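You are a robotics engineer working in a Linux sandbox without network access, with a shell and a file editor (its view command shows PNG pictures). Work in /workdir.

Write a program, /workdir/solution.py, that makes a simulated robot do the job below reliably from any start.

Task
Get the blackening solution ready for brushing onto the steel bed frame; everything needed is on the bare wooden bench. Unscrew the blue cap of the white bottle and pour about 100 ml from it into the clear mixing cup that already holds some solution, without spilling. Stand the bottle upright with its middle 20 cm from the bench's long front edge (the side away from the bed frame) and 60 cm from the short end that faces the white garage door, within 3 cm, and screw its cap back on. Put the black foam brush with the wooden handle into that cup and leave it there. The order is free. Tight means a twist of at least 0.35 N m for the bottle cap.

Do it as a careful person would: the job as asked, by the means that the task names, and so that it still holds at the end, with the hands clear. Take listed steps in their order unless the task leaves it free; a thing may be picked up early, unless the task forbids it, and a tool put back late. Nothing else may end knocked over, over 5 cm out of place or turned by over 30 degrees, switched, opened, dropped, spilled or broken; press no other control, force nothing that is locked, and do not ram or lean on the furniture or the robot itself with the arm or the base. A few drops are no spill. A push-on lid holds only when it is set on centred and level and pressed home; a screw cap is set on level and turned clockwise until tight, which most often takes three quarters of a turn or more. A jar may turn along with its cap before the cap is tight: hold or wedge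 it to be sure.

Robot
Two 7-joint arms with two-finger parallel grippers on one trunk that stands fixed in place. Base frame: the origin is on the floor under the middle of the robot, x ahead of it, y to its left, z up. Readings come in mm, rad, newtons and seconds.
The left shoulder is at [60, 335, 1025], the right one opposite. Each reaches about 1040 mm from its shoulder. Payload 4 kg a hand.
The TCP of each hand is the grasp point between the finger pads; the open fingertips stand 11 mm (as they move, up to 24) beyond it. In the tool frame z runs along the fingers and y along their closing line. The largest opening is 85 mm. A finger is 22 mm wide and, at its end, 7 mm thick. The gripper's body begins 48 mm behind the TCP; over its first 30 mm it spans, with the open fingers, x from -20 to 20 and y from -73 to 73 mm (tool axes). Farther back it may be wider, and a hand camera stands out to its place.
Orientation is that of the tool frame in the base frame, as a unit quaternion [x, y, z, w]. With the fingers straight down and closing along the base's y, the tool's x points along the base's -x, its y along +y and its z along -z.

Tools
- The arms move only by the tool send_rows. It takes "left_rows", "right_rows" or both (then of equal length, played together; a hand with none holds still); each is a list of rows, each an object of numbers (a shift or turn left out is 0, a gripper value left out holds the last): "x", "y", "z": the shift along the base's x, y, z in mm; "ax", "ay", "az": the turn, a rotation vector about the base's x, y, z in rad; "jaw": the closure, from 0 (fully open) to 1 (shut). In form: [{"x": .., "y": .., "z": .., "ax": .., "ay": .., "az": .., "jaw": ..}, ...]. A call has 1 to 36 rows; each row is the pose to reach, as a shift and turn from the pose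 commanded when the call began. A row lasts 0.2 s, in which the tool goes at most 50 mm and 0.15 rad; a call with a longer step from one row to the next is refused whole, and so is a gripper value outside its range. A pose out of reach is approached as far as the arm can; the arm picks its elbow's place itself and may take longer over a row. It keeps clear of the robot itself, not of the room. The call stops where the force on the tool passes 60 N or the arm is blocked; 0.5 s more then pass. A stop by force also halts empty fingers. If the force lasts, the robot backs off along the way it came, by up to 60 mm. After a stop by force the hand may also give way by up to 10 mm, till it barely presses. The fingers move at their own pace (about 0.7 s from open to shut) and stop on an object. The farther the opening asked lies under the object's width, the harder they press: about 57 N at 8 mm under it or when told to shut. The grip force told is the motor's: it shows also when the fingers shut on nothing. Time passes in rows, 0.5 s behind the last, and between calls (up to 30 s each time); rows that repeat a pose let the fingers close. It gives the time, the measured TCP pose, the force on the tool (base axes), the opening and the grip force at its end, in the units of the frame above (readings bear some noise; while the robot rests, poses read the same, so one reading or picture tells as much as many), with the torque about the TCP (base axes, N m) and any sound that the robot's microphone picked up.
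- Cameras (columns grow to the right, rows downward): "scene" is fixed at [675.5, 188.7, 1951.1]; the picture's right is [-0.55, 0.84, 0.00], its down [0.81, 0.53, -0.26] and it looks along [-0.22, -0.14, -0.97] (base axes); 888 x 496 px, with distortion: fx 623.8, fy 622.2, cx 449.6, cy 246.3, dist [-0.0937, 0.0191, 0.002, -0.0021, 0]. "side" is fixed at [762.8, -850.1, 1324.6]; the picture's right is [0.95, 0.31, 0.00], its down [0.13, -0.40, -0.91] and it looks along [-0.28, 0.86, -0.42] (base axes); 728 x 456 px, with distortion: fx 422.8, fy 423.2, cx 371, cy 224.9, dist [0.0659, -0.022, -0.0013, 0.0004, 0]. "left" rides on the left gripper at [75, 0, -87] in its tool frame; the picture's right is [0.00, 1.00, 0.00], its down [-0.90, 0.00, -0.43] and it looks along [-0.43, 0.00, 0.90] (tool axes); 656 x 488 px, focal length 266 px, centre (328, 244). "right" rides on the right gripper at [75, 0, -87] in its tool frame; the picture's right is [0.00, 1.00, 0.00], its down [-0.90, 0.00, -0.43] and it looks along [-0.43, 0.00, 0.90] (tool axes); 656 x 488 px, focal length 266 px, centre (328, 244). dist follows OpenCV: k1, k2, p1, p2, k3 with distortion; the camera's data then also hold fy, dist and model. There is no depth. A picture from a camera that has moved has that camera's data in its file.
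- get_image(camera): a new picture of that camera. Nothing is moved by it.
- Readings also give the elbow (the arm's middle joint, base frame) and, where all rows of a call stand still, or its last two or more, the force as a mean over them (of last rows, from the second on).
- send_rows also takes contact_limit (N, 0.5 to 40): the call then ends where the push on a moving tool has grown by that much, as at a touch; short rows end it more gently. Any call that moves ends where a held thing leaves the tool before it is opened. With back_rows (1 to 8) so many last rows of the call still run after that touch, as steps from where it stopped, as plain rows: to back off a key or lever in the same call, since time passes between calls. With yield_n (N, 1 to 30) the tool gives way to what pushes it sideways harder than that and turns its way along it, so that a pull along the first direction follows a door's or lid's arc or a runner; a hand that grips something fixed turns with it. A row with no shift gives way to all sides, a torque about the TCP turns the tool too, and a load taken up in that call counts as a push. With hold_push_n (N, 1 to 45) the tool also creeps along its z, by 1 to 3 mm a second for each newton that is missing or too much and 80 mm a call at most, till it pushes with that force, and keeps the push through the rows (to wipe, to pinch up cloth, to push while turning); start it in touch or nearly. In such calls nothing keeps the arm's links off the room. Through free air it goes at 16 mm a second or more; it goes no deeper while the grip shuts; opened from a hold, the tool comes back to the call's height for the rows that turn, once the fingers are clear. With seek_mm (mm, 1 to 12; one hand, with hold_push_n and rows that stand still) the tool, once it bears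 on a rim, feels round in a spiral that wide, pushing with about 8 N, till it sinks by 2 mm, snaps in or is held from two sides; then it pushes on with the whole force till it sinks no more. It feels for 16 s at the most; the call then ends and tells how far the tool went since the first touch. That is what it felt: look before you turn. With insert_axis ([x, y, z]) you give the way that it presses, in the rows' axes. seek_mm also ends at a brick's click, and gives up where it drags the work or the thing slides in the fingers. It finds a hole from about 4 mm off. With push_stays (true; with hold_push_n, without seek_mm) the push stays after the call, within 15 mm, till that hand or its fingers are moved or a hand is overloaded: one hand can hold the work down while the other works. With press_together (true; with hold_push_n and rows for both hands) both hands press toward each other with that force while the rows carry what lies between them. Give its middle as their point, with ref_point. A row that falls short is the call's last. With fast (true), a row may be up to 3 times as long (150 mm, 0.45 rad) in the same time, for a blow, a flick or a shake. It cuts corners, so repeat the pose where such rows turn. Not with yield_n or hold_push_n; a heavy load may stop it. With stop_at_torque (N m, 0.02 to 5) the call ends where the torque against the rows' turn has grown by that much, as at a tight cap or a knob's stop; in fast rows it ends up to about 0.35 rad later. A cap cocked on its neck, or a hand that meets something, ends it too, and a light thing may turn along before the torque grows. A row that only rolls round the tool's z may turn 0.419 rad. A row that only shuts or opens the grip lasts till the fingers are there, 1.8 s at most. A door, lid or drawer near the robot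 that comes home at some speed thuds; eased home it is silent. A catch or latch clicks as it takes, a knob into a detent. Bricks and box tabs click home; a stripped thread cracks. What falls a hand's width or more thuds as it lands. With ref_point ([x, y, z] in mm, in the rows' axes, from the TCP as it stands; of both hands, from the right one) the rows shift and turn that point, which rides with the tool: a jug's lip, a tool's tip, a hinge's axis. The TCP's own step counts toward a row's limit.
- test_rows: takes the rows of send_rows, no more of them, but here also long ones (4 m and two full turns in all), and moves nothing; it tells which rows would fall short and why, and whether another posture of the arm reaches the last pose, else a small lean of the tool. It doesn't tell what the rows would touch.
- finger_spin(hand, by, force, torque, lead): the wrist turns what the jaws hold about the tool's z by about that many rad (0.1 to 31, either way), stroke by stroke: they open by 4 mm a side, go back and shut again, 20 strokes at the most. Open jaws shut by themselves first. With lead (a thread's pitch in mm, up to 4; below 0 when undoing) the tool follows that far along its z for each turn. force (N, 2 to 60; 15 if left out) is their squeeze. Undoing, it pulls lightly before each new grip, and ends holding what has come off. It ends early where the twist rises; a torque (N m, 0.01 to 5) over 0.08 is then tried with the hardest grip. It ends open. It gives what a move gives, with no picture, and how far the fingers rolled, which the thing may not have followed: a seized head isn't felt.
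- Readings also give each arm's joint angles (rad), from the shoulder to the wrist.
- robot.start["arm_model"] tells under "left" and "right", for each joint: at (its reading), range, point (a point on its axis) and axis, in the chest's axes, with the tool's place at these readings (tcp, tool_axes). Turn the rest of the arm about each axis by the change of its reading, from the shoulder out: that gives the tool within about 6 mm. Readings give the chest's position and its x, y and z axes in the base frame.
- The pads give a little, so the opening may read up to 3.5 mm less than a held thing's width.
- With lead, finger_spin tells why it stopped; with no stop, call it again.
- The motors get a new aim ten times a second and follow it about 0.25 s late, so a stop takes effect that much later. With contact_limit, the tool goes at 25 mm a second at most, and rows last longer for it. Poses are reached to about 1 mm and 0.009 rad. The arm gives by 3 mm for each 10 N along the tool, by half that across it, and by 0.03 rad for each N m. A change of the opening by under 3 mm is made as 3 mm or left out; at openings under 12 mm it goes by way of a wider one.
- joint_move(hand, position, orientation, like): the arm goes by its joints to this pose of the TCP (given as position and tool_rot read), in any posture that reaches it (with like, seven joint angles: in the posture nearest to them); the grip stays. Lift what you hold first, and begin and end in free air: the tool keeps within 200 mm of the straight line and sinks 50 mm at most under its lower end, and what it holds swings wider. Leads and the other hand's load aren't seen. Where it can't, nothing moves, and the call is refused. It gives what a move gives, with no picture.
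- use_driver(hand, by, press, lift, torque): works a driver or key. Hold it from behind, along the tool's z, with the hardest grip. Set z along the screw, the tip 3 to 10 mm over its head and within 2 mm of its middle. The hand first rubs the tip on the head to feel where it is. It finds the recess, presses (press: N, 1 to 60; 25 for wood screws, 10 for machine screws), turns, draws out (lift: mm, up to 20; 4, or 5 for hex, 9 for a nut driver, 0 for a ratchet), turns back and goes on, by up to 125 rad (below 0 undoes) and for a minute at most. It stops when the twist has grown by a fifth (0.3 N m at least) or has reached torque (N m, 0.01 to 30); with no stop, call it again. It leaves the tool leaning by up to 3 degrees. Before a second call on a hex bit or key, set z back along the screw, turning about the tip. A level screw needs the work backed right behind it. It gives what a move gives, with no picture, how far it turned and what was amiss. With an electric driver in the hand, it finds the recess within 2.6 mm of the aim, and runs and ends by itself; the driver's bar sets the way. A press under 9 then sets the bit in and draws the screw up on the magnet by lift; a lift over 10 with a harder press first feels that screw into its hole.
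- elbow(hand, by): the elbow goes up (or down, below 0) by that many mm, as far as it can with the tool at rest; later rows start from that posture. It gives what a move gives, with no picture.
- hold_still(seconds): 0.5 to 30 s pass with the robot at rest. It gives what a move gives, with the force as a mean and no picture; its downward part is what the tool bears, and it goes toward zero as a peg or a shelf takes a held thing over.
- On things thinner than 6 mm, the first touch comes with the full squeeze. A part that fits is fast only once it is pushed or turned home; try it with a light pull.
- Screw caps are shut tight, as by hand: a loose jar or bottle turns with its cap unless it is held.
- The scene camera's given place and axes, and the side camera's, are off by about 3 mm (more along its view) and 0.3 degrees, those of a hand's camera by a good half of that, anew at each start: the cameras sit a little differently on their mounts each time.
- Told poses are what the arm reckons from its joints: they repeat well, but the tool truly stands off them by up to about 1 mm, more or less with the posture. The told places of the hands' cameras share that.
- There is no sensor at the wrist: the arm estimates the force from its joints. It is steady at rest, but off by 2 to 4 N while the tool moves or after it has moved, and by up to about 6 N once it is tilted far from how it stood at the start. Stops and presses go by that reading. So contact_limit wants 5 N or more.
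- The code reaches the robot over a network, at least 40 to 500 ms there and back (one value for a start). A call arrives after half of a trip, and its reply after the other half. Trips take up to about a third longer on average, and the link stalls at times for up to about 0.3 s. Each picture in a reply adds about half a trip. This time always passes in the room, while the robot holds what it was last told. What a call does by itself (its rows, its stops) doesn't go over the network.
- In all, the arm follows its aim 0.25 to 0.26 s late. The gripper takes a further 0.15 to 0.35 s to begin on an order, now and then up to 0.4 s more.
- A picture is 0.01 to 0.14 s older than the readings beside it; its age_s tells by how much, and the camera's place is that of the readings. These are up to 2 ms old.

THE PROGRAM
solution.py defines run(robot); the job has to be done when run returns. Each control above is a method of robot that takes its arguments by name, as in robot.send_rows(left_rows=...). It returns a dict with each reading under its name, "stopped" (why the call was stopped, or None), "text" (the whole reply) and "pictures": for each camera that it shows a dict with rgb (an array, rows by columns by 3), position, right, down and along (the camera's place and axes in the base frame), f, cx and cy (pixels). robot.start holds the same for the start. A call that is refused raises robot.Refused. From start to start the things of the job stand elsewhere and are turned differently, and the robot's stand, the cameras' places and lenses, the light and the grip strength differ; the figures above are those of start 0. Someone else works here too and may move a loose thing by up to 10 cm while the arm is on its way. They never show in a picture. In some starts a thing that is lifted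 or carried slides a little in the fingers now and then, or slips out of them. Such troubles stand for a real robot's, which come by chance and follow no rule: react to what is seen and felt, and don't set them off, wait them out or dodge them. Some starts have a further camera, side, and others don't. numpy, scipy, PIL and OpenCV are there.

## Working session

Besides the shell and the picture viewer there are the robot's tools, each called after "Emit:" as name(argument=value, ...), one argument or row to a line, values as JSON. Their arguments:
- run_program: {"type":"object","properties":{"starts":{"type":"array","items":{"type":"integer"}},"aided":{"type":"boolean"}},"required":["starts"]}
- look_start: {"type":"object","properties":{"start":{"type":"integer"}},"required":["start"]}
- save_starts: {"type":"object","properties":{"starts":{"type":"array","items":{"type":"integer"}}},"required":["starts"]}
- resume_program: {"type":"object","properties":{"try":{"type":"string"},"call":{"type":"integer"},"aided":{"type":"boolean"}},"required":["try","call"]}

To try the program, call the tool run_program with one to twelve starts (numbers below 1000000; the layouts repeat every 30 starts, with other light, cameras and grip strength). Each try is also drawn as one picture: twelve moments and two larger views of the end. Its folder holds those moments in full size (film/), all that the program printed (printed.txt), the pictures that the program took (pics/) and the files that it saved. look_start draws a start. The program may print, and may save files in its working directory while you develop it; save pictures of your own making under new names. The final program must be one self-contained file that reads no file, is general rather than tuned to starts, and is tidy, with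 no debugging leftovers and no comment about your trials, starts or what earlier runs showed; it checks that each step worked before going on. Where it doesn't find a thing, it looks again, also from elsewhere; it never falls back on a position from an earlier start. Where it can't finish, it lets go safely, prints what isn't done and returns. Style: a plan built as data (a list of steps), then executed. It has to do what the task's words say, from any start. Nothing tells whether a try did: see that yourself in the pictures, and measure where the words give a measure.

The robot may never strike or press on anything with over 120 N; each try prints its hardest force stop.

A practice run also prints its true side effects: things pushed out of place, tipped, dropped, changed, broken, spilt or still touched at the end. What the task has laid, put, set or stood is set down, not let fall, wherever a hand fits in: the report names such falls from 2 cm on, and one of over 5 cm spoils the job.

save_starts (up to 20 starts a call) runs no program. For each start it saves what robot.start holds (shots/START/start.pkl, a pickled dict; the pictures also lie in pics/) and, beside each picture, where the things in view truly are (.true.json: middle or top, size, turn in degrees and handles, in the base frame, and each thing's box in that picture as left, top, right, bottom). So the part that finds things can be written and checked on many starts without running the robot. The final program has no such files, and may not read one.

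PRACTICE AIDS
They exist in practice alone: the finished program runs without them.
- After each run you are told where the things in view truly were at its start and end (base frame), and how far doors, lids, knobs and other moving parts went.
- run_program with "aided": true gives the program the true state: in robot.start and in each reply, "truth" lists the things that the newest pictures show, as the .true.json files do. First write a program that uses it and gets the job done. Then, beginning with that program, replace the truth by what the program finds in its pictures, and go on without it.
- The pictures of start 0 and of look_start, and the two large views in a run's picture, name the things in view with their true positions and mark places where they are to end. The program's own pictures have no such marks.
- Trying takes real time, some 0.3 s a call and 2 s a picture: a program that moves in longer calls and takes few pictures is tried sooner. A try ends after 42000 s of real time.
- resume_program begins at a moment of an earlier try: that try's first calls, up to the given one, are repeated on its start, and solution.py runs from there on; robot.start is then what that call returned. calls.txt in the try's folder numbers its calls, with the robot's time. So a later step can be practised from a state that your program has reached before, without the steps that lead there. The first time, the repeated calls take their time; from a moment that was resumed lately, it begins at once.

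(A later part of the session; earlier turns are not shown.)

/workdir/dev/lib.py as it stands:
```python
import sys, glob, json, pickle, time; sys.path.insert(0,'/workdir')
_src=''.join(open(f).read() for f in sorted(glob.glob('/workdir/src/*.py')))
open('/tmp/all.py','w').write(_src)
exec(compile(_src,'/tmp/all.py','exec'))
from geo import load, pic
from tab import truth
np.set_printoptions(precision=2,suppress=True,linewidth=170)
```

```bash
cd /workdir && sed -n 1,380p src/g_job.py
```

```text
# ---------------------------------------------------------------- the job

BOTTLE_SQUEEZE, CAP_SQUEEZE = 2 * BOTTLE_RADIUS - 12.5, 2 * CAP_RADIUS - 9
LEAST_SCORES = {"bottle": (0.52, 0.36), "cup": (0.42, 0.42), "brush": (0.66, 0.5), "cap": (0.62, 0.62)}
RUNNING_EXCESS = 10.0    # by so many millilitres the level looks too high while the stream runs
ATTEMPTS = 8


class Job:
    """The state of the work, and its steps. A step that has failed can be begun again."""

    def __init__(self, robot):
        self.link = Link(robot)
        self.left, self.right = self.hands = Hand(self.link, "left"), Hand(self.link, "right")
        self.left.other, self.right.other = self.right, self.left
        self.room = None
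        self.scene_error = np.zeros(3)    # what has to be added to places that the scene camera shows
        self.grip = None                  # how the left hand holds the bottle
        self.bottle_sight = None          # where its camera saw the bottle when it was taken
        self.capped = True                # the cap is on the neck
        self.cap_seat = None              # how high the left camera saw the cap when it was tight
        self.cap_aim = None               # where the right camera sees a top that is straight under it, in tool axes
        self.cap_sight = None             # where it saw the cap when that was taken
        self.cup_held = None              # the millilitres in the cup before pouring
        self.poured = 0.0
        self.spurned = []                 # places from which the level in the cup was not to be seen
        self.brush_hold = None            # the hand with the brush, its grip, and where the brush lay

    # ------------------------------------------------------------ looking

    def overview(self, camera="scene"):
        picture = dict(self.link.picture(camera))
        if camera == "scene":
            picture["position"] = picture["position"] + self.scene_error
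        circle = heading(rad(np.arange(0, 360, 45.0))) @ np.array([picture["right"], picture["down"], picture["along"]])
        return View(picture, [ball[:3] + 0.85 * ball[3] * circle for hand in self.hands for ball in hand.balls])

    def spot(self, name, view, near=None, radius=0):
        """Where the view shows the thing, or None."""
        close = near is not None and norm(view.origin - on_bench(near)) < 480
        if name == "brush":
            pose, value = find_brush(view, self.room, near, radius)
        else:
            score = {"cup": rim_score if close else cup_score, "cap": loose_cap_score,
                     "bottle": bottle_score if self.capped else open_bottle_score}[name]
            cup = None if name == "cup" else self.room.cup
            pose, value = find_round(lambda v, xy: score(v, xy) * (cup is None or norm(xy - cup) > RIM_RADIUS),
                                     view, self.room, near, radius)
        note("t %.0f" % self.link.readings["clock"], name, "close" if close else "far", pose, "%.2f" % value)  #dbg
        return pose if value >= LEAST_SCORES[name][int(close)] else None

    def views(self):
        """Ever more looks at the bench: from the fixed cameras, then from the free hands."""
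        yield self.overview()
        for hand in self.hands:
            if hand is self.right or self.grip is None:
                hand.park()
        yield self.overview()
        if "side" in self.link.robot.start["pictures"]:
            yield self.overview("side")
        for hand in self.hands:
            for y in () if len(hand.load) else (1.0, 0.1):
                p = hand.arm.shoulder * (1, y, 1) + (440, 0, 110)
                if np.isfinite(hand.plan_travel(p, tool_axes(0.0, rad(80)))[0]):
                    hand.travel(p, tool_axes(0.0, rad(80)))
                    yield hand.view()
                    hand.park()

    def search(self, name):
        """Notes where the thing is, looking near where it was and then anywhere. Tells whether it is found."""
        known = getattr(self.room, name)
        for view in self.views():
            pose = None if known is None else self.spot(name, view, known, 125)
            if pose is None:
                pose = self.spot(name, view)
            if pose is not None:
                self.note_place(name, pose)
                return True
        return False

    def locate(self, name):
        if not self.search(name):
            raise Trouble(f"the {name} is nowhere to be seen")
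        return getattr(self.room, name)

    def note_place(self, name, pose):
        """Takes over a place seen from afar if the thing has been moved; a closer look may have told the old one."""
        known = getattr(self.room, name)
        if known is None or norm(pose[:2] - known[:2]) > 13 or np.abs(wrap(pose[2:] - known[2:])).sum() > 0.08:
            if known is not None: note("MOVED", name, known, pose)  #dbg
            setattr(self.room, name, pose)

    def update(self):
        """Notes where the things on the bench are now, as far as the scene camera shows them. Gives its view."""
        view = self.overview()
        self.room.set_clutter(carve([view], self.room, self.room.heights))
        for name in LEAST_SCORES:
            known = getattr(self.room, name)
            pose = None if known is None else self.spot(name, view, known, 125)
            if pose is not None:
                self.note_place(name, pose)
        return view

    def survey(self):
        views = [self.overview(), self.left.view(), self.right.view()]
        bench = find_bench(views)
        if bench is None:
            self.set_room(Room(Bench((400.0, 700.0), 0.0)))
            views = list(self.views())[1:]
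            bench = find_bench(views)
            if bench is None:
                raise Trouble("the bench's edges are not to be seen")
        note("bench", bench.corner, bench.yaw)  #dbg
        self.set_room(Room(bench))
        for name in ("cup", "bottle", "brush"):
            setattr(self.room, name, self.spot(name, views[0]))
        self.room.set_clutter(find_clutter(views, self.room))
        for name in ("cup", "bottle", "brush"):
            if getattr(self.room, name) is None and self.search(name):
                self.room.set_clutter(find_clutter(views, self.room))

    def set_room(self, room):
        self.room = self.left.room = self.right.room = room

    # ------------------------------------------------------------ the bottle

    def take_bottle(self):
        """Takes the bottle from the side, looking again all the way in."""
        if self.grip is not None:
            return self.see_bottle()
        left, room = self.left, self.room
        self.right.park()
        if left.width < FULL_OPENING - 3:
            left.grip(FULL_OPENING)
        for _ in range(ATTEMPTS):
            yaws, costs = side_costs(left, self.locate("bottle"))
            yaw = yaws[cheapest(costs + np.abs(yaws - rad(-35)) / 8, "take the bottle")]
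            left.travel(*side_approach(room.bottle, yaw, STAND_OFF))
            if self.close_in(yaw):
                return self.squeeze_bottle()
        raise Trouble("the bottle was never where the hand went")

    def close_in(self, yaw):
        """Brings the open fingers round the bottle. Tells whether it has stayed where it was."""
        left, room = self.left, self.room
        for back, leeway in ((60.0, 25.0), (0.0, 12.0)):
            xy = self.spot("bottle", left.view(), room.bottle, 20)
            if xy is None or norm(xy - room.bottle) > leeway:
                if not back:
                    left.go(*side_approach(room.bottle, yaw, STAND_OFF))
                return False
            room.bottle = xy
            yaws, costs = side_costs(left, xy)
            if np.isinf(costs[np.argmin(np.abs(yaws - yaw))]):
                return False
            left.go(*side_approach(xy, yaw, back), step=16)
        return True

    def squeeze_bottle(self):
        """Closes the fingers on the middle of the bottle that stands between them."""
        left = self.left
        slide, self.capped = self.sight_bottle()
        if abs(slide[0]) > 5:
            left.go(left.p + slide[0] * SIDE_GRIP.thing(left.p, left.R)[1][:, 0], step=10)
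        left.grip(BOTTLE_SQUEEZE)
        self.grip, left.load, self.room.bottle = SIDE_GRIP, SIDE_GRIP.load(BOTTLE_BALLS), None
        self.check_bottle()
        self.bottle_sight, self.capped = self.sight_bottle()

    def holds_bottle(self):
        return abs(self.left.width - 2 * BOTTLE_RADIUS) < 8 and self.left.read("grasp_force") > 15

    def check_bottle(self):
        if not self.holds_bottle():
            raise Trouble("the bottle is not in the hand")

    def sight_bottle(self):
        """How the left camera sees the bottle, from where it belongs between the fingers, and whether its cap is on."""
        view, (origin, frame) = self.left.view(), SIDE_GRIP.thing(self.left.p, self.left.R)

        def pose(slide):
            foot, axes = slid(slide)
            return origin + foot @ frame.T, axes[..., 2] @ frame.T

        slide, value = find_within(lambda s: held_score(view, *pose(s)), (-28, -3, -30, -0.3), (24, 3, 10, 0.25), (2, 1, 1.5, 0.06))
        note("held", slide, "%.2f" % value, wears_cap(view, *pose(slide)), self.left.width)  #dbg
        if value < 0.45:
            raise Trouble("the bottle is not to be seen between the fingers")
        return slide, wears_cap(view, *pose(slide))

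    def see_bottle(self):
        """Notes whether the standing bottle's cap is on, or how the lifted bottle sits between the fingers now."""
        self.check_bottle()
        slide, capped = self.sight_bottle()
        if self.bottle_place()[2] < 3:
            self.capped = capped
        else:
            foot, axes = slid((slide - self.bottle_sight * (1, 1, 1, 0)) * (1, 0, 1, abs(slide[3]) > 0.045))
            self.grip = Grip((SIDE_GRIP.tool_p - foot) @ axes, axes.T @ SIDE_GRIP.tool_R)
            self.left.load = self.grip.load(BOTTLE_BALLS)

    def bottle_slide(self):
        """How far the pads have moved on the bottle."""
        return norm(self.grip.tool_p - SIDE_GRIP.tool_p)

    def bottle_place(self):
        """The held bottle's x, y, height over the bench and heading."""
        foot, axes = self.grip.thing(self.left.p, self.left.R)
        return np.r_[foot - BENCH_TOP * UP, np.arctan2(axes[1, 0], axes[0, 0])]

    def carry(self, p, R):
        """Lifts the bottle and takes it along the way."""
        self.left.go(p[0], R[0], step=15)
        self.check_bottle()
        self.left.go(p[1:], R[1:], step=22, swing=0.08)
        self.see_bottle()

    def set_down(self, place):
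        """Lowers the bottle till it stands, and lets it settle between the open fingers."""
        p, R = self.grip.tool(on_bench(place), turn(UP, place[3]))
        self.left.go(p + 15 * UP, R, step=15)
        self.left.touch(p - 1.0 * UP, force=9)
        self.check_bottle()
        note("set down", self.bottle_place())  #dbg
        self.room.bottle = self.bottle_place()[:2]
        self.left.grip(FULL_OPENING)
        self.grip, self.left.load = None, NO_BALLS

    def stand_for_work(self):
        """Has the bottle stand, freshly held, where the right hand reaches its top."""
        self.take_bottle()
        self.update()
        place = self.bottle_place()
        cost = work_costs(self.left, self.right, place[None])[0]
        note("work cost here %.2f" % cost, place)  #dbg
        if place[2] < 3 and self.grip is SIDE_GRIP and cost < 0.9:
            return
        self.right.park()
        place, way = plan_work_spot(self.left, self.right, self.grip, place)
        note("work spot", place)  #dbg
        self.carry(*way)
        self.set_down(place)
        self.left.go(*side_approach(self.room.bottle, place[3], 0.0))
        self.squeeze_bottle()

    def leave_bottle(self, spots, costs):
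        """Stands the held bottle on the best of the spots, backs away and looks whether it stands there."""
        start = self.bottle_place()
        spot = spots[cheapest(costs, "find room for the bottle")]
        yaws, costs = side_costs(self.left, spot)
        ends = np.c_[np.tile(spot, (len(yaws), 1)), 0 * yaws, yaws]
        place, way = best_carry(self.left, self.grip, start, ends, costs + np.abs(yaws - start[3]) / 8, "bring the bottle there")
        self.carry(*way)
        self.set_down(place)
        self.left.go(*side_approach(self.room.bottle, place[3], STAND_OFF), step=20)
        xy = self.spot("bottle", self.left.view(), spot, 30)
        if xy is None or norm(xy - spot) > 12:
            raise Trouble("the bottle does not stand where it should")
        self.left.park()

    def place_bottle(self):
        self.take_bottle()
        self.right.park()
        self.update()
        offsets = np.vstack([r * heading(rad(np.arange(0, 360, 45.0)))[:, :2] for r in (0, 8, 16)])
        spots = self.room.bench.point(GOAL_FROM_FRONT, GOAL_FROM_END) + offsets
        self.leave_bottle(spots, strain(standing_gap(self.room, spots), 2, 10) + norm(offsets) / 16)

    def stand_bottle_aside(self):
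        if self.grip is not None:
            spots = self.room.bench.point(*grid(np.arange(80, 230, 20.0), np.arange(150, 800, 30.0)))
            self.leave_bottle(spots, strain(standing_gap(self.room, spots), 10, 70) + norm(spots - self.left.p[:2]) / 1000)

    # ------------------------------------------------------------ the cap

    def look_down(self, view, score, xy):
        """The place of a round top under the right hand."""
        found, value = find_round(score, view, self.room, xy, 20)
        note("top", found, "%.2f" % value, xy)  #dbg
        if value < 0.4:
            raise Trouble("what the hand came for is not under it")
        return found

    def reach_round_cap(self, score, xy, top, wrist):
        """Brings the open fingers round the cap; two looks from opposite sides cancel the camera's own error."""
        right, over, half_turn = self.right, on_bench(xy, top + CAP_LOOK), np.copysign(np.pi, wrist)
        right.grip(CAP_OPENING)
        right.travel(over, right.upright(over, wrist - half_turn))
        first = self.look_down(right.view(), score, xy)
        right.roll(half_turn * right.arm.sense[6])
        second = self.look_down(right.view(), score, xy)
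        if norm(first - second) > 10:
            raise Trouble("the two looks at the cap disagree")
        xy, R = (first + second) / 2, tool_axes(np.arctan2(right.R[1, 0], right.R[0, 0]), np.pi / 2)
        self.cap_aim = (on_bench(second) - on_bench(xy)) @ R
        right.go(on_bench(xy, top + CAP_GRIP + np.array([60, 26])), R, step=15)
        if right.touch(on_bench(xy, top + CAP_GRIP), force=10, step=4):
            right.go(on_bench(xy, top + CAP_LOOK), R, step=15)
            raise Trouble("the fingers met something on their way round the cap")

    def holds_cap(self):
        return abs(self.right.width - 2 * CAP_RADIUS) < 4 and self.right.read("grasp_force") > 5

    def see_cap(self, view):
        """Where the right camera sees the held cap, from where it belongs, in tool axes."""
        p, R = self.right.p, self.right.R
        shift, value = find_near(lambda s: cap_score(view, p + (s + (CAP_GRIP + CAP_HEIGHT) * UP) @ R.T, -R[:, 2]),
                                 np.zeros(3), np.arange(-12, 13, 1.0), np.arange(-3, 4, 1.0), np.arange(-28, 17, 1.0))
        note("cap in hand", shift, "%.2f" % value, self.right.width)  #dbg
        if value < 0.22 or not self.holds_cap():
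            raise Trouble("the cap is not in the hand")
        return shift

    def spin(self, **how):
        """Turns the cap. Tells why that has stopped."""
        text = self.link.call("finger_spin", hand="right", force=40, **how)["text"]
        note("spin", how, self.right.p, self.right.width, self.right.read("joint angles"), text[text.find("fingers rolled"):].replace("\n", " | "))  #dbg
        self.check_bottle()
        return text.partition("stopped:")[2].strip()

    def cap_level(self):
        """How high the left camera sees the cap on the held bottle; endless where it sees none."""
        view, place = self.left.view(), self.bottle_place()
        seat = on_bench(place, CAP_TOP - CAP_HEIGHT)
        foot, value = find_within(lambda p: cap_score(view, p), seat - (8, 8, 6), seat + (8, 8, 12), (1.5, 1.5, 1))
        note("cap seen at", foot - on_bench(place), "%.2f" % value)  #dbg
        return foot[2] if value > 0.4 else np.inf

    def unscrew(self):
        right = self.right
        if self.cap_seat is None:
            self.cap_seat = self.cap_level()
        self.reach_round_cap(top_score, self.bottle_place()[:2], CAP_TOP, -WRIST_END)
        for _ in range(3):
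            self.spin(by=-14.0, torque=1.5, lead=-3.0)
            if self.holds_cap():
                break
        else:
            raise Trouble("the cap has not come off")
        right.load = CAP_BALLS
        right.go(on_bench(right.p, CAP_TOP + 60), step=8)
        self.see_bottle()
        if self.capped:
            raise Trouble("the cap is still on the neck")

    def lay_cap(self):
        """Lays the cap on the bench if the right hand has it."""
        right = self.right
        if right.load is CAP_BALLS:
            xy = plan_cap_spot(right)
            right.travel(on_bench(xy, 75), right.upright(on_bench(xy, 75)))
            shift = self.see_cap(right.view())
            right.go(on_bench(xy, CAP_HEIGHT + CAP_GRIP + max(shift[2], 0) + 14), step=15)
            right.touch(on_bench(xy, CAP_HEIGHT + CAP_GRIP + 1), force=8)
            note("cap laid", right.p)  #dbg
            right.grip(CAP_OPENING)
            right.load, self.room.cap = NO_BALLS, xy
            right.go(on_bench(xy, CAP_HEIGHT + CAP_LOOK), step=20)
            self.room.cap = self.look_down(right.view(), loose_cap_score, xy)

    def take_cap(self):
        right = self.right
        self.reach_round_cap(loose_cap_score, self.locate("cap"), CAP_HEIGHT + 2, WRIST_END)
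        right.grip(CAP_SQUEEZE)
        self.cap_sight = self.see_cap(right.view())
        if abs(self.cap_sight[0]) > 7:
            raise Trouble("the cap is not in the middle of the fingers")
        right.load, self.room.cap = CAP_BALLS, None
        right.go(on_bench(right.p, CAP_LOOK), step=12)

    def uncap(self):
        if self.right.load is not CAP_BALLS:
            self.stand_for_work()
            if self.capped:
                self.unscrew()
        self.lay_cap()
        if self.room.cap is None:
            self.search("cap")
```

```bash
cd /workdir && sed -n 381,700p src/g_job.py
```

```text
    def set_cap_on(self):
        """Brings the held cap onto the neck and leaves it there, with the fingers round it."""
        right, xy = self.right, self.bottle_place()[:2]
        over = on_bench(xy, CAP_TOP + CAP_LOOK)
        R = right.upright(over, WRIST_END)
        right.travel(over, R)
        for _ in range(2):
            view = right.view()
            slide = self.see_cap(view) - self.cap_sight
            slide *= np.abs(slide) > (2.5, np.inf, 3.5)
            if slide[2] < -11:
                raise Trouble("the cap has slid too far between the fingers")
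            xy = self.look_down(view, mouth_score, xy)
            over[:2] = xy - (R @ (self.cap_aim + slide))[:2]
            right.go(over, R)
        right.go(on_bench(over, NECK_TOP + CAP_HEIGHT + CAP_GRIP + slide[2] + 8), R, step=12)
        self.left.view()  #dbg
        reply = right.send([{}] * 3, hold_push_n=9, seek_mm=4)
        note("seek", right.p, right.read("force"), reply["stopped"], reply["text"][-200:].replace("\n", " | "))  #dbg
        slide = self.see_cap(right.view()) - self.cap_sight
        self.see_bottle()
        if not self.capped:
            raise Trouble("the cap has not found the neck")
        right.load = NO_BALLS
        if norm(slide) > 4:
            right.grip(CAP_OPENING)
            right.go(right.p + R @ (slide * (1, 0, 1)), step=8)

    def recap(self):
        right = self.right
        self.lay_cap()
        self.stand_for_work()
        if self.capped:
            self.unscrew()
            self.lay_cap()
        self.take_cap()
        self.set_cap_on()
        for _ in range(3):
            why = self.spin(by=14.0, torque=CAP_TWIST, lead=3.0)
            if why:
                break
        right.grip(CAP_OPENING)
        right.go(on_bench(right.p, CAP_TOP + CAP_LOOK), step=15)
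        if "twist" not in why or not self.cap_level() < min(self.cap_seat + 2.8, BENCH_TOP + CAP_TOP):
            raise Trouble("the cap has not gone home")
        right.park()

    # ------------------------------------------------------------ pouring

    def watch(self):
        """The right camera's view, without what the bottle hides."""
        foot, axes = self.grip.thing(self.left.p, self.left.R)
        return self.right.view(rings(BOTTLE[:4] + (0, 4), foot, axes), rings(BOTTLE[3:] + (2, 5), foot, axes))

    def stand_by_cup(self):
        """Has the bottle beside the cup and the right camera over it. Gives the heading and the side for pouring."""
        left, right, room = self.left, self.right, self.room
        right.park()
        self.take_bottle()
        if self.bottle_slide() > 16:
            self.stand_for_work()
        self.update()
        if room.cup is None:
            self.locate("cup")
        yaw, side, way, watch = plan_pour(left, right, self.grip, self.bottle_place(), self.spurned)
        self.carry(*way)
        left.go(*pour_poses(self.grip, room.cup, yaw, side, 0.0), step=15)
        right.travel(*watch)
        self.see_bottle()
        if self.bottle_slide() > 16:
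            raise Trouble("the bottle has slid too far between the fingers")
        view = self.watch()
        cup = self.spot("cup", view, room.cup, 115)
        if cup is None:
            self.spurned.append(view.origin)
            right.park()
            self.locate("cup")
            raise Trouble("the cup was not under the camera")
        error, room.cup = cup - room.cup, cup
        if norm(error) > 20:
            raise Trouble("the cup has been moved")
        if norm(error) < 13:
            self.scene_error[:2] += error
        if find_level(view, cup)[1] < 0.2:
            self.spurned.append(view.origin)
            raise Trouble("the level in the cup is not to be seen")
        return yaw, side

    def pour(self):
        """Tilts in steps till it runs, then by what is missing; the last word has the level at rest."""
        yaw, side = self.stand_by_cup()
        left, cup = self.left, self.room.cup

        def tilt():
            return np.arccos(min(self.grip.thing(left.p, left.R)[1][2, 2], 1.0))

        def tilt_to(angle, swing):
            angles = np.linspace(tilt(), min(angle, MOST_TILT), 12)
            left.go(*pour_poses(self.grip, cup, yaw, side, angles), step=20, swing=swing)
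            self.check_bottle()

        def volume():
            view = self.watch()
            note("t %.1f tilt %.1f holds %.0f level %.2f clear %.2f cup %.2f" % (self.link.readings["clock"], np.degrees(tilt()), retained(tilt()), *find_level(view, cup), rim_score(view, cup)), "ml %.0f" % (cup_volume(find_level(view, cup)[0]) - (self.cup_held or 0)))  #dbg
            if rim_score(view, cup) < 0.3:
                raise Trouble("the cup is no longer under the bottle")
            return cup_volume(find_level(view, cup)[0])

        def missing(wait=0.0):
            if wait:
                self.link.call("hold_still", seconds=wait)
                self.see_bottle()
            self.poured = volume() - self.cup_held
            return POUR_ML - self.poured

        def can_tilt_on():
            return tilt() < MOST_TILT - 0.05

        try:
            tilt_to(DRY_TILT, 0.08)
            self.see_bottle()
            if self.poured < 8:
                self.cup_held = volume()
            wanted = missing()
            if wanted < 8:
                return
            while can_tilt_on():
                tilt_to(tilt_for(retained(tilt()) - min(28, max(wanted, 15))), 0.05)
                if missing() < wanted - 8:
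                    break
            for _ in range(4):
                wanted = missing(1.5) + RUNNING_EXCESS
                if wanted < 8 or not can_tilt_on():
                    break
                tilt_to(tilt_for(retained(tilt()) - wanted), 0.006)
            for _ in range(3):
                steepest, empty = tilt(), not can_tilt_on()
                tilt_to(steepest - 0.3, 0.1)
                wanted = missing(2.5)
                if wanted < 8 or empty:
                    break
                tilt_to(steepest - 0.05, 0.05)
                tilt_to(tilt_for(retained(steepest) - wanted), 0.008)
                self.link.call("hold_still", seconds=2.0)
        finally:
            if self.holds_bottle():
                tilt_to(0.0, 0.1)
        volume()  #dbg

    # ------------------------------------------------------------ the brush

    def holds_brush(self, hand):
        return abs(hand.width - 2 * HANDLE_RADIUS) < 4

    def take_brush(self):
        """Picks the brush up by its handle. Where this grip won't do for the cup, gives a place to lay it first."""
        room = self.room
        hand, grip, stopover = plan_pick(self.hands, self.locate("brush"))
        p, R = grip.tool(*lying(room.brush))
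        hand.grip(BRUSH_OPENING)
        hand.travel(p - BRUSH_STAND_OFF * R[:, 2], R)
        view, offsets = hand.view(), np.arange(-20, 21, 2.0)
        pose, value = find_near(lambda b: near_brush_score(view, b), room.brush, offsets, offsets, offsets[::2] / 130)
        note("brush near", pose, "%.2f" % value)  #dbg
        if value < 0.48:
            raise Trouble("the brush is not under the hand")
        p, R = grip.tool(*lying(pose))
        hand.go(p - np.array([65, 20])[:, None] * R[:, 2], R, step=15)
        if hand.touch(p, force=8, step=2.5):
            hand.go(hand.p + 1.5 * UP)
        view = hand.view()
        note("handle", hand.p - p, *find_near(lambda b: handle_score(view, b), pose, offsets[7:14], offsets[7:14], offsets[9:12] / 60))  #dbg
        if find_near(lambda b: handle_score(view, b), pose, offsets[7:14], offsets[7:14], offsets[9:12] / 60)[1] < 0.14:
            raise Trouble("the handle is not between the fingers")
        hand.grip(0)
        note("brush width", hand.width, hand.p)  #dbg
        if not self.holds_brush(hand):
            raise Trouble("the fingers have missed the handle")
        hand.load, self.brush_hold, room.brush = grip.load(BRUSH_BALLS), (hand, grip, pose), None
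        hand.go(hand.p + 40 * UP, step=10)
        return stopover

    def release_brush(self):
        hand = self.brush_hold[0]
        if not self.holds_brush(hand):
            raise Trouble("the brush is not in the hand")
        hand.grip(BRUSH_OPENING)
        hand.load, self.brush_hold = NO_BALLS, None

    def lay_brush(self, pose=None):
        """Lays the brush on the bench, at that pose or where it lay, if a hand has it."""
        if self.brush_hold is not None:
            hand, grip, home = self.brush_hold
            pose = home if pose is None else pose
            p, R = grip.tool(*lying(pose))
            hand.travel(p + 50 * UP, R)
            hand.go(p + 16 * UP, R, step=15)
            hand.touch(p, force=8)
            self.release_brush()
            self.room.brush = pose
            hand.go(hand.p - BRUSH_STAND_OFF * R[:, 2], step=20)
            hand.park()

    def check_cup(self):
        """Makes sure that the scene camera shows the cup nowhere else, and no bare wood in its place."""
        cup, view = self.room.cup, self.update()
        note("bare at cup %.2f" % view.share(view.wood, rings([(20, 15), (20, 28)], on_bench(cup))))  #dbg
        if self.room.cup is not cup or view.share(view.wood, rings([(20, 15), (20, 28)], on_bench(cup))) > 0.5:
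            raise Trouble("the cup has been moved")

    def dip_brush(self):
        room = self.room
        self.locate("cup")
        if self.brush_hold is None:
            stopover = self.take_brush()
            if stopover is not None:
                self.lay_brush(stopover)
                self.take_brush()
        hand, grip, _ = self.brush_hold
        cost, yaw, lean = (value[0] for value in plan_dip(hand, grip[None]))
        note("dip", hand.name, cost, yaw, lean)  #dbg
        if not np.isfinite(cost):
            self.lay_brush()
            raise Trouble("this grip won't get the brush into the cup")
        hand.travel(*dip_poses(grip, room.cup, yaw, lean, HIGH_CARRY))
        self.check_cup()
        hand.view()  #dbg
        if hand.touch(dip_poses(grip, room.cup, yaw, lean, 70)[0], force=7, step=5):
            raise Trouble("the brush has met something over the cup")
        self.check_cup()
        met = hand.touch(dip_poses(grip, room.cup, yaw, lean, 0)[0], force=7, step=4)
        note("dipped", met, hand.p - dip_poses(grip, room.cup, yaw, lean, 0)[0], hand.width)  #dbg
        if met and norm(hand.p - dip_poses(grip, room.cup, yaw, lean, 0)[0]) > 35:
            raise Trouble("the brush has not gone down into the cup")
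        self.release_brush()
        room.dipped = True
        hand.go(backing_away(hand.p, hand.R), step=15)
        hand.view()  #dbg
        hand.park()
        view = self.update()
        note("dipped score %.2f" % dipped_score(view, room.cup))  #dbg
        room.brush = self.spot("brush", view)
        if room.brush is not None:
            room.dipped = False
            raise Trouble("the brush lies on the bench")

    # ------------------------------------------------------------ at the end, and after a trouble

    def look_over(self):
        """Makes sure that the bottle has stayed in its place."""
        goal = self.room.bench.point(GOAL_FROM_FRONT, GOAL_FROM_END)
        if self.grip is not None or norm(self.locate("bottle") - goal) > 22:
            self.place_bottle()

    def recover(self):
        """Notes what the hands have lost, and frees them."""
        left, right = self.hands
        left.view(); right.view(); self.overview()  #dbg
        if self.grip is not None and not self.holds_bottle():
            self.grip, left.load = None, NO_BALLS
            left.grip(FULL_OPENING)
            left.follow([left.p - 90 * left.R[:, 2] * (1, 1, 0.3)], left.R, step=20)
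        if right.load is CAP_BALLS and not self.holds_cap():
            right.load = NO_BALLS
        if self.brush_hold is not None and not self.holds_brush(self.brush_hold[0]):
            self.brush_hold[0].load, self.brush_hold = NO_BALLS, None
        for hand in self.hands:
            if not len(hand.load) and hand.width < CAP_OPENING - 5:
                hand.grip(CAP_OPENING)

    def let_go(self):
        """Sets down whatever the hands hold, and takes them out of the way."""
        for part in (self.lay_cap, self.lay_brush, self.right.park, self.stand_bottle_aside, self.left.park):
            try:
                part()
            except Trouble as trouble:
                print(f"Letting go: {trouble}.")
                self.recover()


Step = namedtuple("Step", "what do needs", defaults=(None,))
PLAN = [
    Step("find the bench and the things on it", Job.survey),
    Step("unscrew the cap", Job.uncap, needs=Job.survey),
    Step("pour 100 ml into the cup", Job.pour, needs=Job.uncap),
    Step("screw the cap back on", Job.recap, needs=Job.uncap),
    Step("stand the bottle in its place", Job.place_bottle, needs=Job.survey),
    Step("put the brush into the cup", Job.dip_brush, needs=Job.survey),
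    Step("see that the bottle has stayed in its place", Job.look_over, needs=Job.place_bottle),
]


def attempt(job, step):
    """Does the step, beginning it again after a trouble. Tells whether it is done; if not, the hands have let go."""
    for _ in range(ATTEMPTS):
        try:
            note("t %.0f" % job.link.readings["clock"], "=====", step.what)  #dbg
            step.do(job)
            return True
        except Trouble as trouble:
            print(f"Trying to {step.what}: {trouble}.")
            note("TROUBLE", trouble)  #dbg
            job.recover()
    job.let_go()
    return False


def run(robot):
    job, done = Job(robot), [None]
    for step in PLAN:
        if step.needs in done and attempt(job, step):
            done.append(step.do)
    print(f"Poured about {job.poured:.0f} ml.")
    for step in PLAN:
        if step.do not in done:
            print(f"Not done: {step.what}.")
    note("t %.0f" % job.link.readings["clock"], "END poured %.0f" % job.poured)  #dbg
```

```bash
cd /workdir && (time timeout 550 python dev/p1.py 0 3 7 10 12 13 2>&1 | tail -50)
```

```text
 0 err b2 c3 br2 0.3(0,0,1.2) take 0 0.0 0.7(0,180,2.9) here 0.8 0.5(0,0,1.9) cap 573,-491 0.6(0,110,0.8) 0.2(0,0,0.5) pour plan cost 0.66 yaw -59 side -1 eye 125 320 0.5(0,0,1.3) 0.5(0,0,1.3) 
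      ->548,-41,-65 0.0 0.2(0,0,0.5) 0.9(0,50,5.2) 0.4(0,0,1.1) goal gap 39 yaw -55 lift 26 0.9(260,0,3.0) brush direct 0.10 right 0.7(0,50,5.0) dip 0.1 204 0 1.4(180,50,4.0v) 0.8(50,0,2.7) t5
 3 err b9 c10 br9 0.3(0,0,1.2) take -55 0.0 0.6(0,50,3.0) here inf ->629,-218,-50 0.1 lift 26 0.4(0,50,1.9) cap 674,-508 0.5(50,50,0.5) 0.2(0,0,0.8) pour plan cost 0.06 yaw -29 side 1 eye 100 277 0.6(0,50,1.3) 0.6(50,0,1.3) 
      ->629,-218,-35 0.1 0.2(0,0,0.8) 0.9(0,50,5.2) 0.3(0,0,0.8) goal gap 35 yaw -35 lift 26 0.8(180,0,2.8) brush direct 0.40 right 0.6(0,0,4.4) dip 0.3 252 0 2.4(110,110,4.9v) 0.9(110,0,2.8) t4
 7 err b8 c7 br9 0.3(0,0,1.2) take -5 0.0 0.7(0,110,2.8) here 0.1 0.4(0,50,1.9) cap 626,-444 0.6(50,50,0.7) 0.2(0,0,0.6) pour plan cost 0.24 yaw -59 side 1 eye 100 277 0.4(0,50,1.1) 0.4(50,0,1.2) 
      ->601,-154,-50 0.0 0.2(0,0,0.8) 0.8(0,50,5.2) 0.3(0,0,0.9) goal gap 65 yaw 5 lift 26 0.8(180,0,2.9) brush direct 0.42 right 0.4(0,0,1.6) dip 0.3 264 0 1.5(110,110,3.6v) 0.9(110,0,3.3) t4
10 err b3 c4 br2 0.2(0,0,0.7) take -5 0.0 0.6(0,110,2.9) here inf ->601,-126,-5 0.0 lift 26 0.4(0,0,1.8) cap 624,-446 0.5(50,50,0.6) 0.2(0,0,0.6) pour plan cost 0.12 yaw -40 side 1 eye 100 277 0.5(0,50,1.2) 0.5(50,0,1.2) 
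      ->601,-126,-35 0.0 0.2(0,0,0.6) 0.9(0,50,5.2) 0.3(0,0,1.0) goal gap 30 yaw -45 lift 26 0.8(180,0,3.0) brush direct 0.59 right 0.3(0,0,0.8) dip 0.3 180 0 1.5(110,50,5.6v) 0.9(110,0,3.1) t4
12 err b3 c5 br1 0.3(0,0,1.2) take -35 0.0 0.5(0,50,2.9) here inf ->630,-192,-35 0.1 lift 26 0.4(0,50,1.9) cap 675,-492 0.5(50,50,0.5) 0.2(0,0,0.8) pour plan cost 0.33 yaw -20 side 1 eye 120 264 0.6(0,50,1.4) 0.6(50,0,1.4) 
      ->630,-192,-20 0.1 0.2(0,0,0.8) 0.9(0,50,5.2) 0.3(0,0,0.8) goal gap 30 yaw -20 lift 26 0.7(110,0,2.9) brush direct 0.25 right 0.4(0,0,2.5) dip 0.2 228 0 1.3(180,50,1.6v) 0.8(110,0,2.6) t4
13 err b4 c4 br5 0.2(0,0,0.9) take -10 0.0 0.6(0,110,2.8) here inf ->598,-149,-5 0.0 lift 26 0.4(0,0,1.8) cap 623,-559 0.6(50,50,0.7) 0.2(0,0,0.7) pour plan cost 0.14 yaw -50 side 1 eye 100 277 0.4(0,50,1.5) 0.4(50,0,0.9) 
      ->598,-119,-50 0.0 0.2(0,0,1.0) 0.9(0,50,5.2) 0.3(0,0,1.0) goal gap 30 yaw -20 lift 26 0.7(180,0,2.9) brush direct 0.06 right 0.5(0,0,4.6) dip 0.1 204 0 1.1(180,50,2.7v) 0.6(50,0,2.9) t4
real	0m25.492s
user	0m24.943s
sys	0m0.536s
```

Emit:
run_program(
  starts=[12,13,14,15,16,17,18,19,20,21,22,23],
)

```text
start 12: the program ran to its end; ended at 620 s after 365 calls; force stops 0; side effects: none; picture: runs/009_start12/film.png
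truly, at the start (base frame, mm): blackener bottle middle [757.0, 12.0, 884.0], turned 86.0 degrees; mixing cup middle [695.0, 415.0, 862.0], turned -42.0 degrees; bare bench top top [955.0, -115.0, 800.0], turned -90.0 degrees; foam brush middle [683.0, -314.0, 808.0], turned 177.0 degrees; bottle cap middle [757.0, 12.0, 963.0], turned 86.0 degrees
truly, at the end (base frame, mm): blackener bottle middle [758.0, -51.0, 884.0], turned 64.0 degrees; mixing cup middle [695.0, 415.0, 862.0], turned -42.0 degrees; bare bench top top [955.0, -115.0, 800.0], turned -90.0 degrees; foam brush middle [715.0, 428.0, 904.0], turned -151.0 degrees
truly, parts that move: degreaser spray trigger turns from 0 (shut) to 20 (open) degrees: -0 at the start, -0 to -0 on the way, -0 at the end
Trying to screw the cap back on: the cap has not gone home.
Trying to screw the cap back on: what the hand came for is not under it.
Trying to screw the cap back on: the right hand did not get there (out of reach).
Trying to screw the cap back on: the cap is nowhere to be seen.
Trying to screw the cap back on: the cap is nowhere to be seen.
Trying to screw the cap back on: the cap is nowhere to be seen.
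Trying to screw the cap back on: the cap is nowhere to be seen.
Trying to screw the cap back on: the cap is nowhere to be seen.
Trying to put the brush into the cup: the right hand did not get there (stopped in row 6 (right hand): the held thing left the tool; the commanded pose is now the measured one).
Poured about 99 ml.
Not done: screw the cap back on.

start 13: the program ran to its end; ended at 408 s after 194 calls; force stops 0; side effects: none; picture: runs/009_start13/film.png
truly, at the start (base frame, mm): blackener bottle middle [657.0, -63.0, 884.0], turned 1.0 degrees; mixing cup middle [609.0, 124.0, 862.0], turned -122.0 degrees; bare bench top top [905.0, -165.0, 800.0], turned -90.0 degrees; foam brush middle [659.0, -397.0, 808.0], turned 39.0 degrees; bottle cap middle [657.0, -63.0, 963.0], turned 1.0 degrees
truly, at the end (base frame, mm): blackener bottle middle [709.0, -102.0, 884.0], turned -16.0 degrees; mixing cup middle [609.0, 124.0, 862.0], turned -122.0 degrees; bare bench top top [905.0, -165.0, 800.0], turned -90.0 degrees; foam brush middle [587.0, 110.0, 903.0], turned 32.0 degrees
Trying to put the brush into the cup: the handle is not between the fingers.
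Poured about 104 ml.

start 14: the program ran to its end; ended at 409 s after 173 calls; force stops 0; side effects: none; picture: runs/009_start14/film.png
truly, at the start (base frame, mm): blackener bottle middle [641.0, -106.0, 884.0], turned 71.0 degrees; mixing cup middle [609.0, 251.0, 862.0], turned -106.0 degrees; bare bench top top [905.0, -165.0, 800.0], turned -90.0 degrees; foam brush middle [661.0, -480.0, 808.0], turned -12.0 degrees; bottle cap middle [641.0, -106.0, 963.0], turned 71.0 degrees
truly, at the end (base frame, mm): blackener bottle middle [709.0, -97.0, 884.0], turned 34.0 degrees; mixing cup middle [609.0, 251.0, 862.0], turned -106.0 degrees; bare bench top top [905.0, -165.0, 800.0], turned -90.0 degrees; foam brush middle [633.0, 251.0, 904.0], turned 174.0 degrees
truly, parts that move: degreaser spray trigger turns from 0 (shut) to 20 (open) degrees: -0 at the start, -0 to -0 on the way, -0 at the end
Poured about 101 ml.

start 15: the program ran to its end; ended at 418 s after 199 calls; force stops 0; side effects: none; picture: runs/009_start15/film.png
truly, at the start (base frame, mm): blackener bottle middle [605.0, 139.0, 884.0], turned 118.0 degrees; mixing cup middle [623.0, 325.0, 862.0], turned 176.0 degrees; bare bench top top [955.0, -65.0, 800.0], turned -90.0 degrees; foam brush middle [761.0, -222.0, 808.0], turned -89.0 degrees; bottle cap middle [605.0, 139.0, 963.0], turned 118.0 degrees
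truly, at the end (base frame, mm): blackener bottle middle [758.0, -10.0, 884.0], turned 63.0 degrees; mixing cup middle [623.0, 325.0, 862.0], turned 176.0 degrees; bare bench top top [955.0, -65.0, 800.0], turned -90.0 degrees; foam brush middle [610.0, 302.0, 904.0], turned 69.0 degrees
Poured about 113 ml.

start 16: the program ran to its end; ended at 444 s after 181 calls; force stops 0; side effects: none; picture: runs/009_start16/film.png
truly, at the start (base frame, mm): blackener bottle middle [683.0, -90.0, 884.0], turned -161.0 degrees; mixing cup middle [514.0, 256.0, 862.0], turned 129.0 degrees; bare bench top top [855.0, -115.0, 800.0], turned -90.0 degrees; foam brush middle [592.0, -467.0, 808.0], turned 76.0 degrees; bottle cap middle [683.0, -90.0, 963.0], turned -161.0 degrees
truly, at the end (base frame, mm): blackener bottle middle [665.0, -55.0, 884.0], turned -151.0 degrees; mixing cup middle [514.0, 256.0, 862.0], turned 129.0 degrees; bare bench top top [855.0, -115.0, 800.0], turned -90.0 degrees; foam brush middle [500.0, 235.0, 903.0], turned 56.0 degrees
Poured about 99 ml.

start 17: the program ran to its end; ended at 376 s after 185 calls; force stops 0; side effects: none; picture: runs/009_start17/film.png
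truly, at the start (base frame, mm): blackener bottle middle [699.0, -185.0, 884.0], turned -26.0 degrees; mixing cup middle [684.0, 109.0, 862.0], turned 158.0 degrees; foam brush middle [615.0, -409.0, 808.0], turned -126.0 degrees; bottle cap middle [699.0, -185.0, 963.0], turned -26.0 degrees
truly, at the end (base frame, mm): blackener bottle middle [709.0, -55.0, 884.0], turned 8.0 degrees; mixing cup middle [684.0, 109.0, 862.0], turned 158.0 degrees; foam brush middle [666.0, 89.0, 906.0], turned 48.0 degrees
Poured about 118 ml.

start 18: the program ran to its end; ended at 85 s after 97 calls; force stops 0; side effects: none; picture: runs/009_start18/film.png
truly, at the start (base frame, mm): blackener bottle middle [697.0, 62.0, 884.0], turned 165.0 degrees; mixing cup middle [571.0, 69.0, 862.0], turned -150.0 degrees; foam brush middle [631.0, -195.0, 808.0], turned 29.0 degrees; bottle cap middle [697.0, 62.0, 963.0], turned 165.0 degrees; levelling foot middle [860.0, -120.0, 1017.0], turned -90.0 degrees
truly, at the end (base frame, mm): blackener bottle middle [697.0, 62.0, 884.0], turned 165.0 degrees; mixing cup middle [571.0, 69.0, 862.0], turned -150.0 degrees; foam brush middle [585.0, 81.0, 890.0], turned -147.0 degrees
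Trying to unscrew the cap: there is no way to take the bottle.
Trying to unscrew the cap: there is no way to take the bottle.
Trying to unscrew the cap: there is no way to take the bottle.
Trying to unscrew the cap: there is no way to take the bottle.
Trying to unscrew the cap: there is no way to take the bottle.
Trying to unscrew the cap: there is no way to take the bottle.
Trying to unscrew the cap: there is no way to take the bottle.
Trying to unscrew the cap: there is no way to take the bottle.
Trying to stand the bottle in its place: there is no way to take the bottle.
Trying to stand the bottle in its place: there is no way to take the bottle.
Trying to stand the bottle in its place: there is no way to take the bottle.
Trying to stand the bottle in its place: there is no way to take the bottle.
Trying to stand the bottle in its place: there is no way to take the bottle.
Trying to stand the bottle in its place: there is no way to take the bottle.
Trying to stand the bottle in its place: there is no way to take the bottle.
Trying to stand the bottle in its place: there is no way to take the bottle.
Poured about 0 ml.
Not done: unscrew the cap.
Not done: pour 100 ml into the cup.
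Not done: screw the cap back on.
Not done: stand the bottle in its place.
Not done: see that the bottle has stayed in its place.

start 19: the program ran to its end; ended at 455 s after 189 calls; force stops 0; side effects: none; picture: runs/009_start19/film.png
truly, at the start (base frame, mm): blackener bottle middle [680.0, -247.0, 884.0], turned -14.0 degrees; mixing cup middle [600.0, 38.0, 862.0], turned 152.0 degrees; bare bench top top [855.0, -165.0, 800.0], turned -90.0 degrees; foam brush middle [521.0, -532.0, 808.0], turned 45.0 degrees; bottle cap middle [680.0, -247.0, 963.0], turned -14.0 degrees
truly, at the end (base frame, mm): blackener bottle middle [665.0, -101.0, 884.0], turned 55.0 degrees; mixing cup middle [600.0, 38.0, 862.0], turned 152.0 degrees; bare bench top top [855.0, -165.0, 800.0], turned -90.0 degrees; foam brush middle [589.0, 15.0, 904.0], turned 63.0 degrees
truly, parts that move: degreaser spray trigger turns from 0 (shut) to 20 (open) degrees: -0 at the start, -0 to -0 on the way, -0 at the end
Trying to put the brush into the cup: the right hand did not get there (stopped in row 5 (right hand): the held thing left the tool; the commanded pose is now the measured one).
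Poured about 108 ml.

start 20: the program ran to its end; ended at 432 s after 188 calls; force stops 0; side effects: none; picture: runs/009_start20/film.png
truly, at the start (base frame, mm): blackener bottle middle [601.0, 88.0, 884.0], turned -129.0 degrees; mixing cup middle [560.0, 345.0, 862.0], turned 72.0 degrees; bare bench top top [905.0, -65.0, 800.0], turned -90.0 degrees; foam brush middle [608.0, -209.0, 808.0], turned -42.0 degrees; bottle cap middle [601.0, 88.0, 963.0], turned -129.0 degrees
truly, at the end (base frame, mm): blackener bottle middle [703.0, 0.0, 884.0], turned -149.0 degrees; mixing cup middle [560.0, 345.0, 862.0], turned 72.0 degrees; bare bench top top [905.0, -65.0, 800.0], turned -90.0 degrees; foam brush middle [544.0, 325.0, 904.0], turned 54.0 degrees
Poured about 104 ml.

start 21: the program ran to its end; ended at 408 s after 189 calls; force stops 0; side effects: none; picture: runs/009_start21/film.png
truly, at the start (base frame, mm): blackener bottle middle [551.0, 78.0, 884.0], turned -56.0 degrees; mixing cup middle [611.0, 259.0, 862.0], turned -104.0 degrees; bare bench top top [905.0, -65.0, 800.0], turned -90.0 degrees; foam brush middle [625.0, -318.0, 808.0], turned 48.0 degrees; bottle cap middle [551.0, 78.0, 963.0], turned -56.0 degrees
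truly, at the end (base frame, mm): blackener bottle middle [713.0, 0.0, 884.0], turned -80.0 degrees; mixing cup middle [611.0, 259.0, 862.0], turned -104.0 degrees; bare bench top top [905.0, -65.0, 800.0], turned -90.0 degrees; foam brush middle [635.0, 262.0, 906.0], turned -171.0 degrees
Poured about 109 ml.

start 22: the program ran to its end; ended at 387 s after 184 calls; force stops 0; side effects: none; picture: runs/009_start22/film.png
truly, at the start (base frame, mm): blackener bottle middle [622.0, 34.0, 884.0], turned 164.0 degrees; mixing cup middle [690.0, 307.0, 862.0], turned -24.0 degrees; bare bench top top [905.0, -165.0, 800.0], turned -90.0 degrees; foam brush middle [550.0, -328.0, 808.0], turned -108.0 degrees; bottle cap middle [622.0, 34.0, 963.0], turned 164.0 degrees
truly, at the end (base frame, mm): blackener bottle middle [706.0, -104.0, 884.0], turned -169.0 degrees; mixing cup middle [690.0, 307.0, 862.0], turned -24.0 degrees; bare bench top top [905.0, -165.0, 800.0], turned -90.0 degrees; foam brush middle [715.0, 309.0, 906.0], turned -173.0 degrees
truly, parts that move: degreaser spray trigger turns from 0 (shut) to 20 (open) degrees: -0 at the start, -0 to -0 on the way, -0 at the end
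Poured about 109 ml.

start 23: the program ran to its end; ended at 457 s after 197 calls; force stops 0; side effects: none; picture: runs/009_start23/film.png
truly, at the start (base frame, mm): blackener bottle middle [601.0, 207.0, 884.0], turned 91.0 degrees; mixing cup middle [715.0, 102.0, 862.0], turned -102.0 degrees; bare bench top top [955.0, -115.0, 800.0], turned -90.0 degrees; foam brush middle [596.0, 14.0, 808.0], turned -103.0 degrees; bottle cap middle [601.0, 207.0, 963.0], turned 91.0 degrees
truly, at the end (base frame, mm): blackener bottle middle [758.0, -50.0, 884.0], turned 166.0 degrees; mixing cup middle [715.0, 102.0, 862.0], turned -102.0 degrees; bare bench top top [955.0, -115.0, 800.0], turned -90.0 degrees; foam brush middle [697.0, 83.0, 903.0], turned 49.0 degrees
Poured about 99 ml.
```

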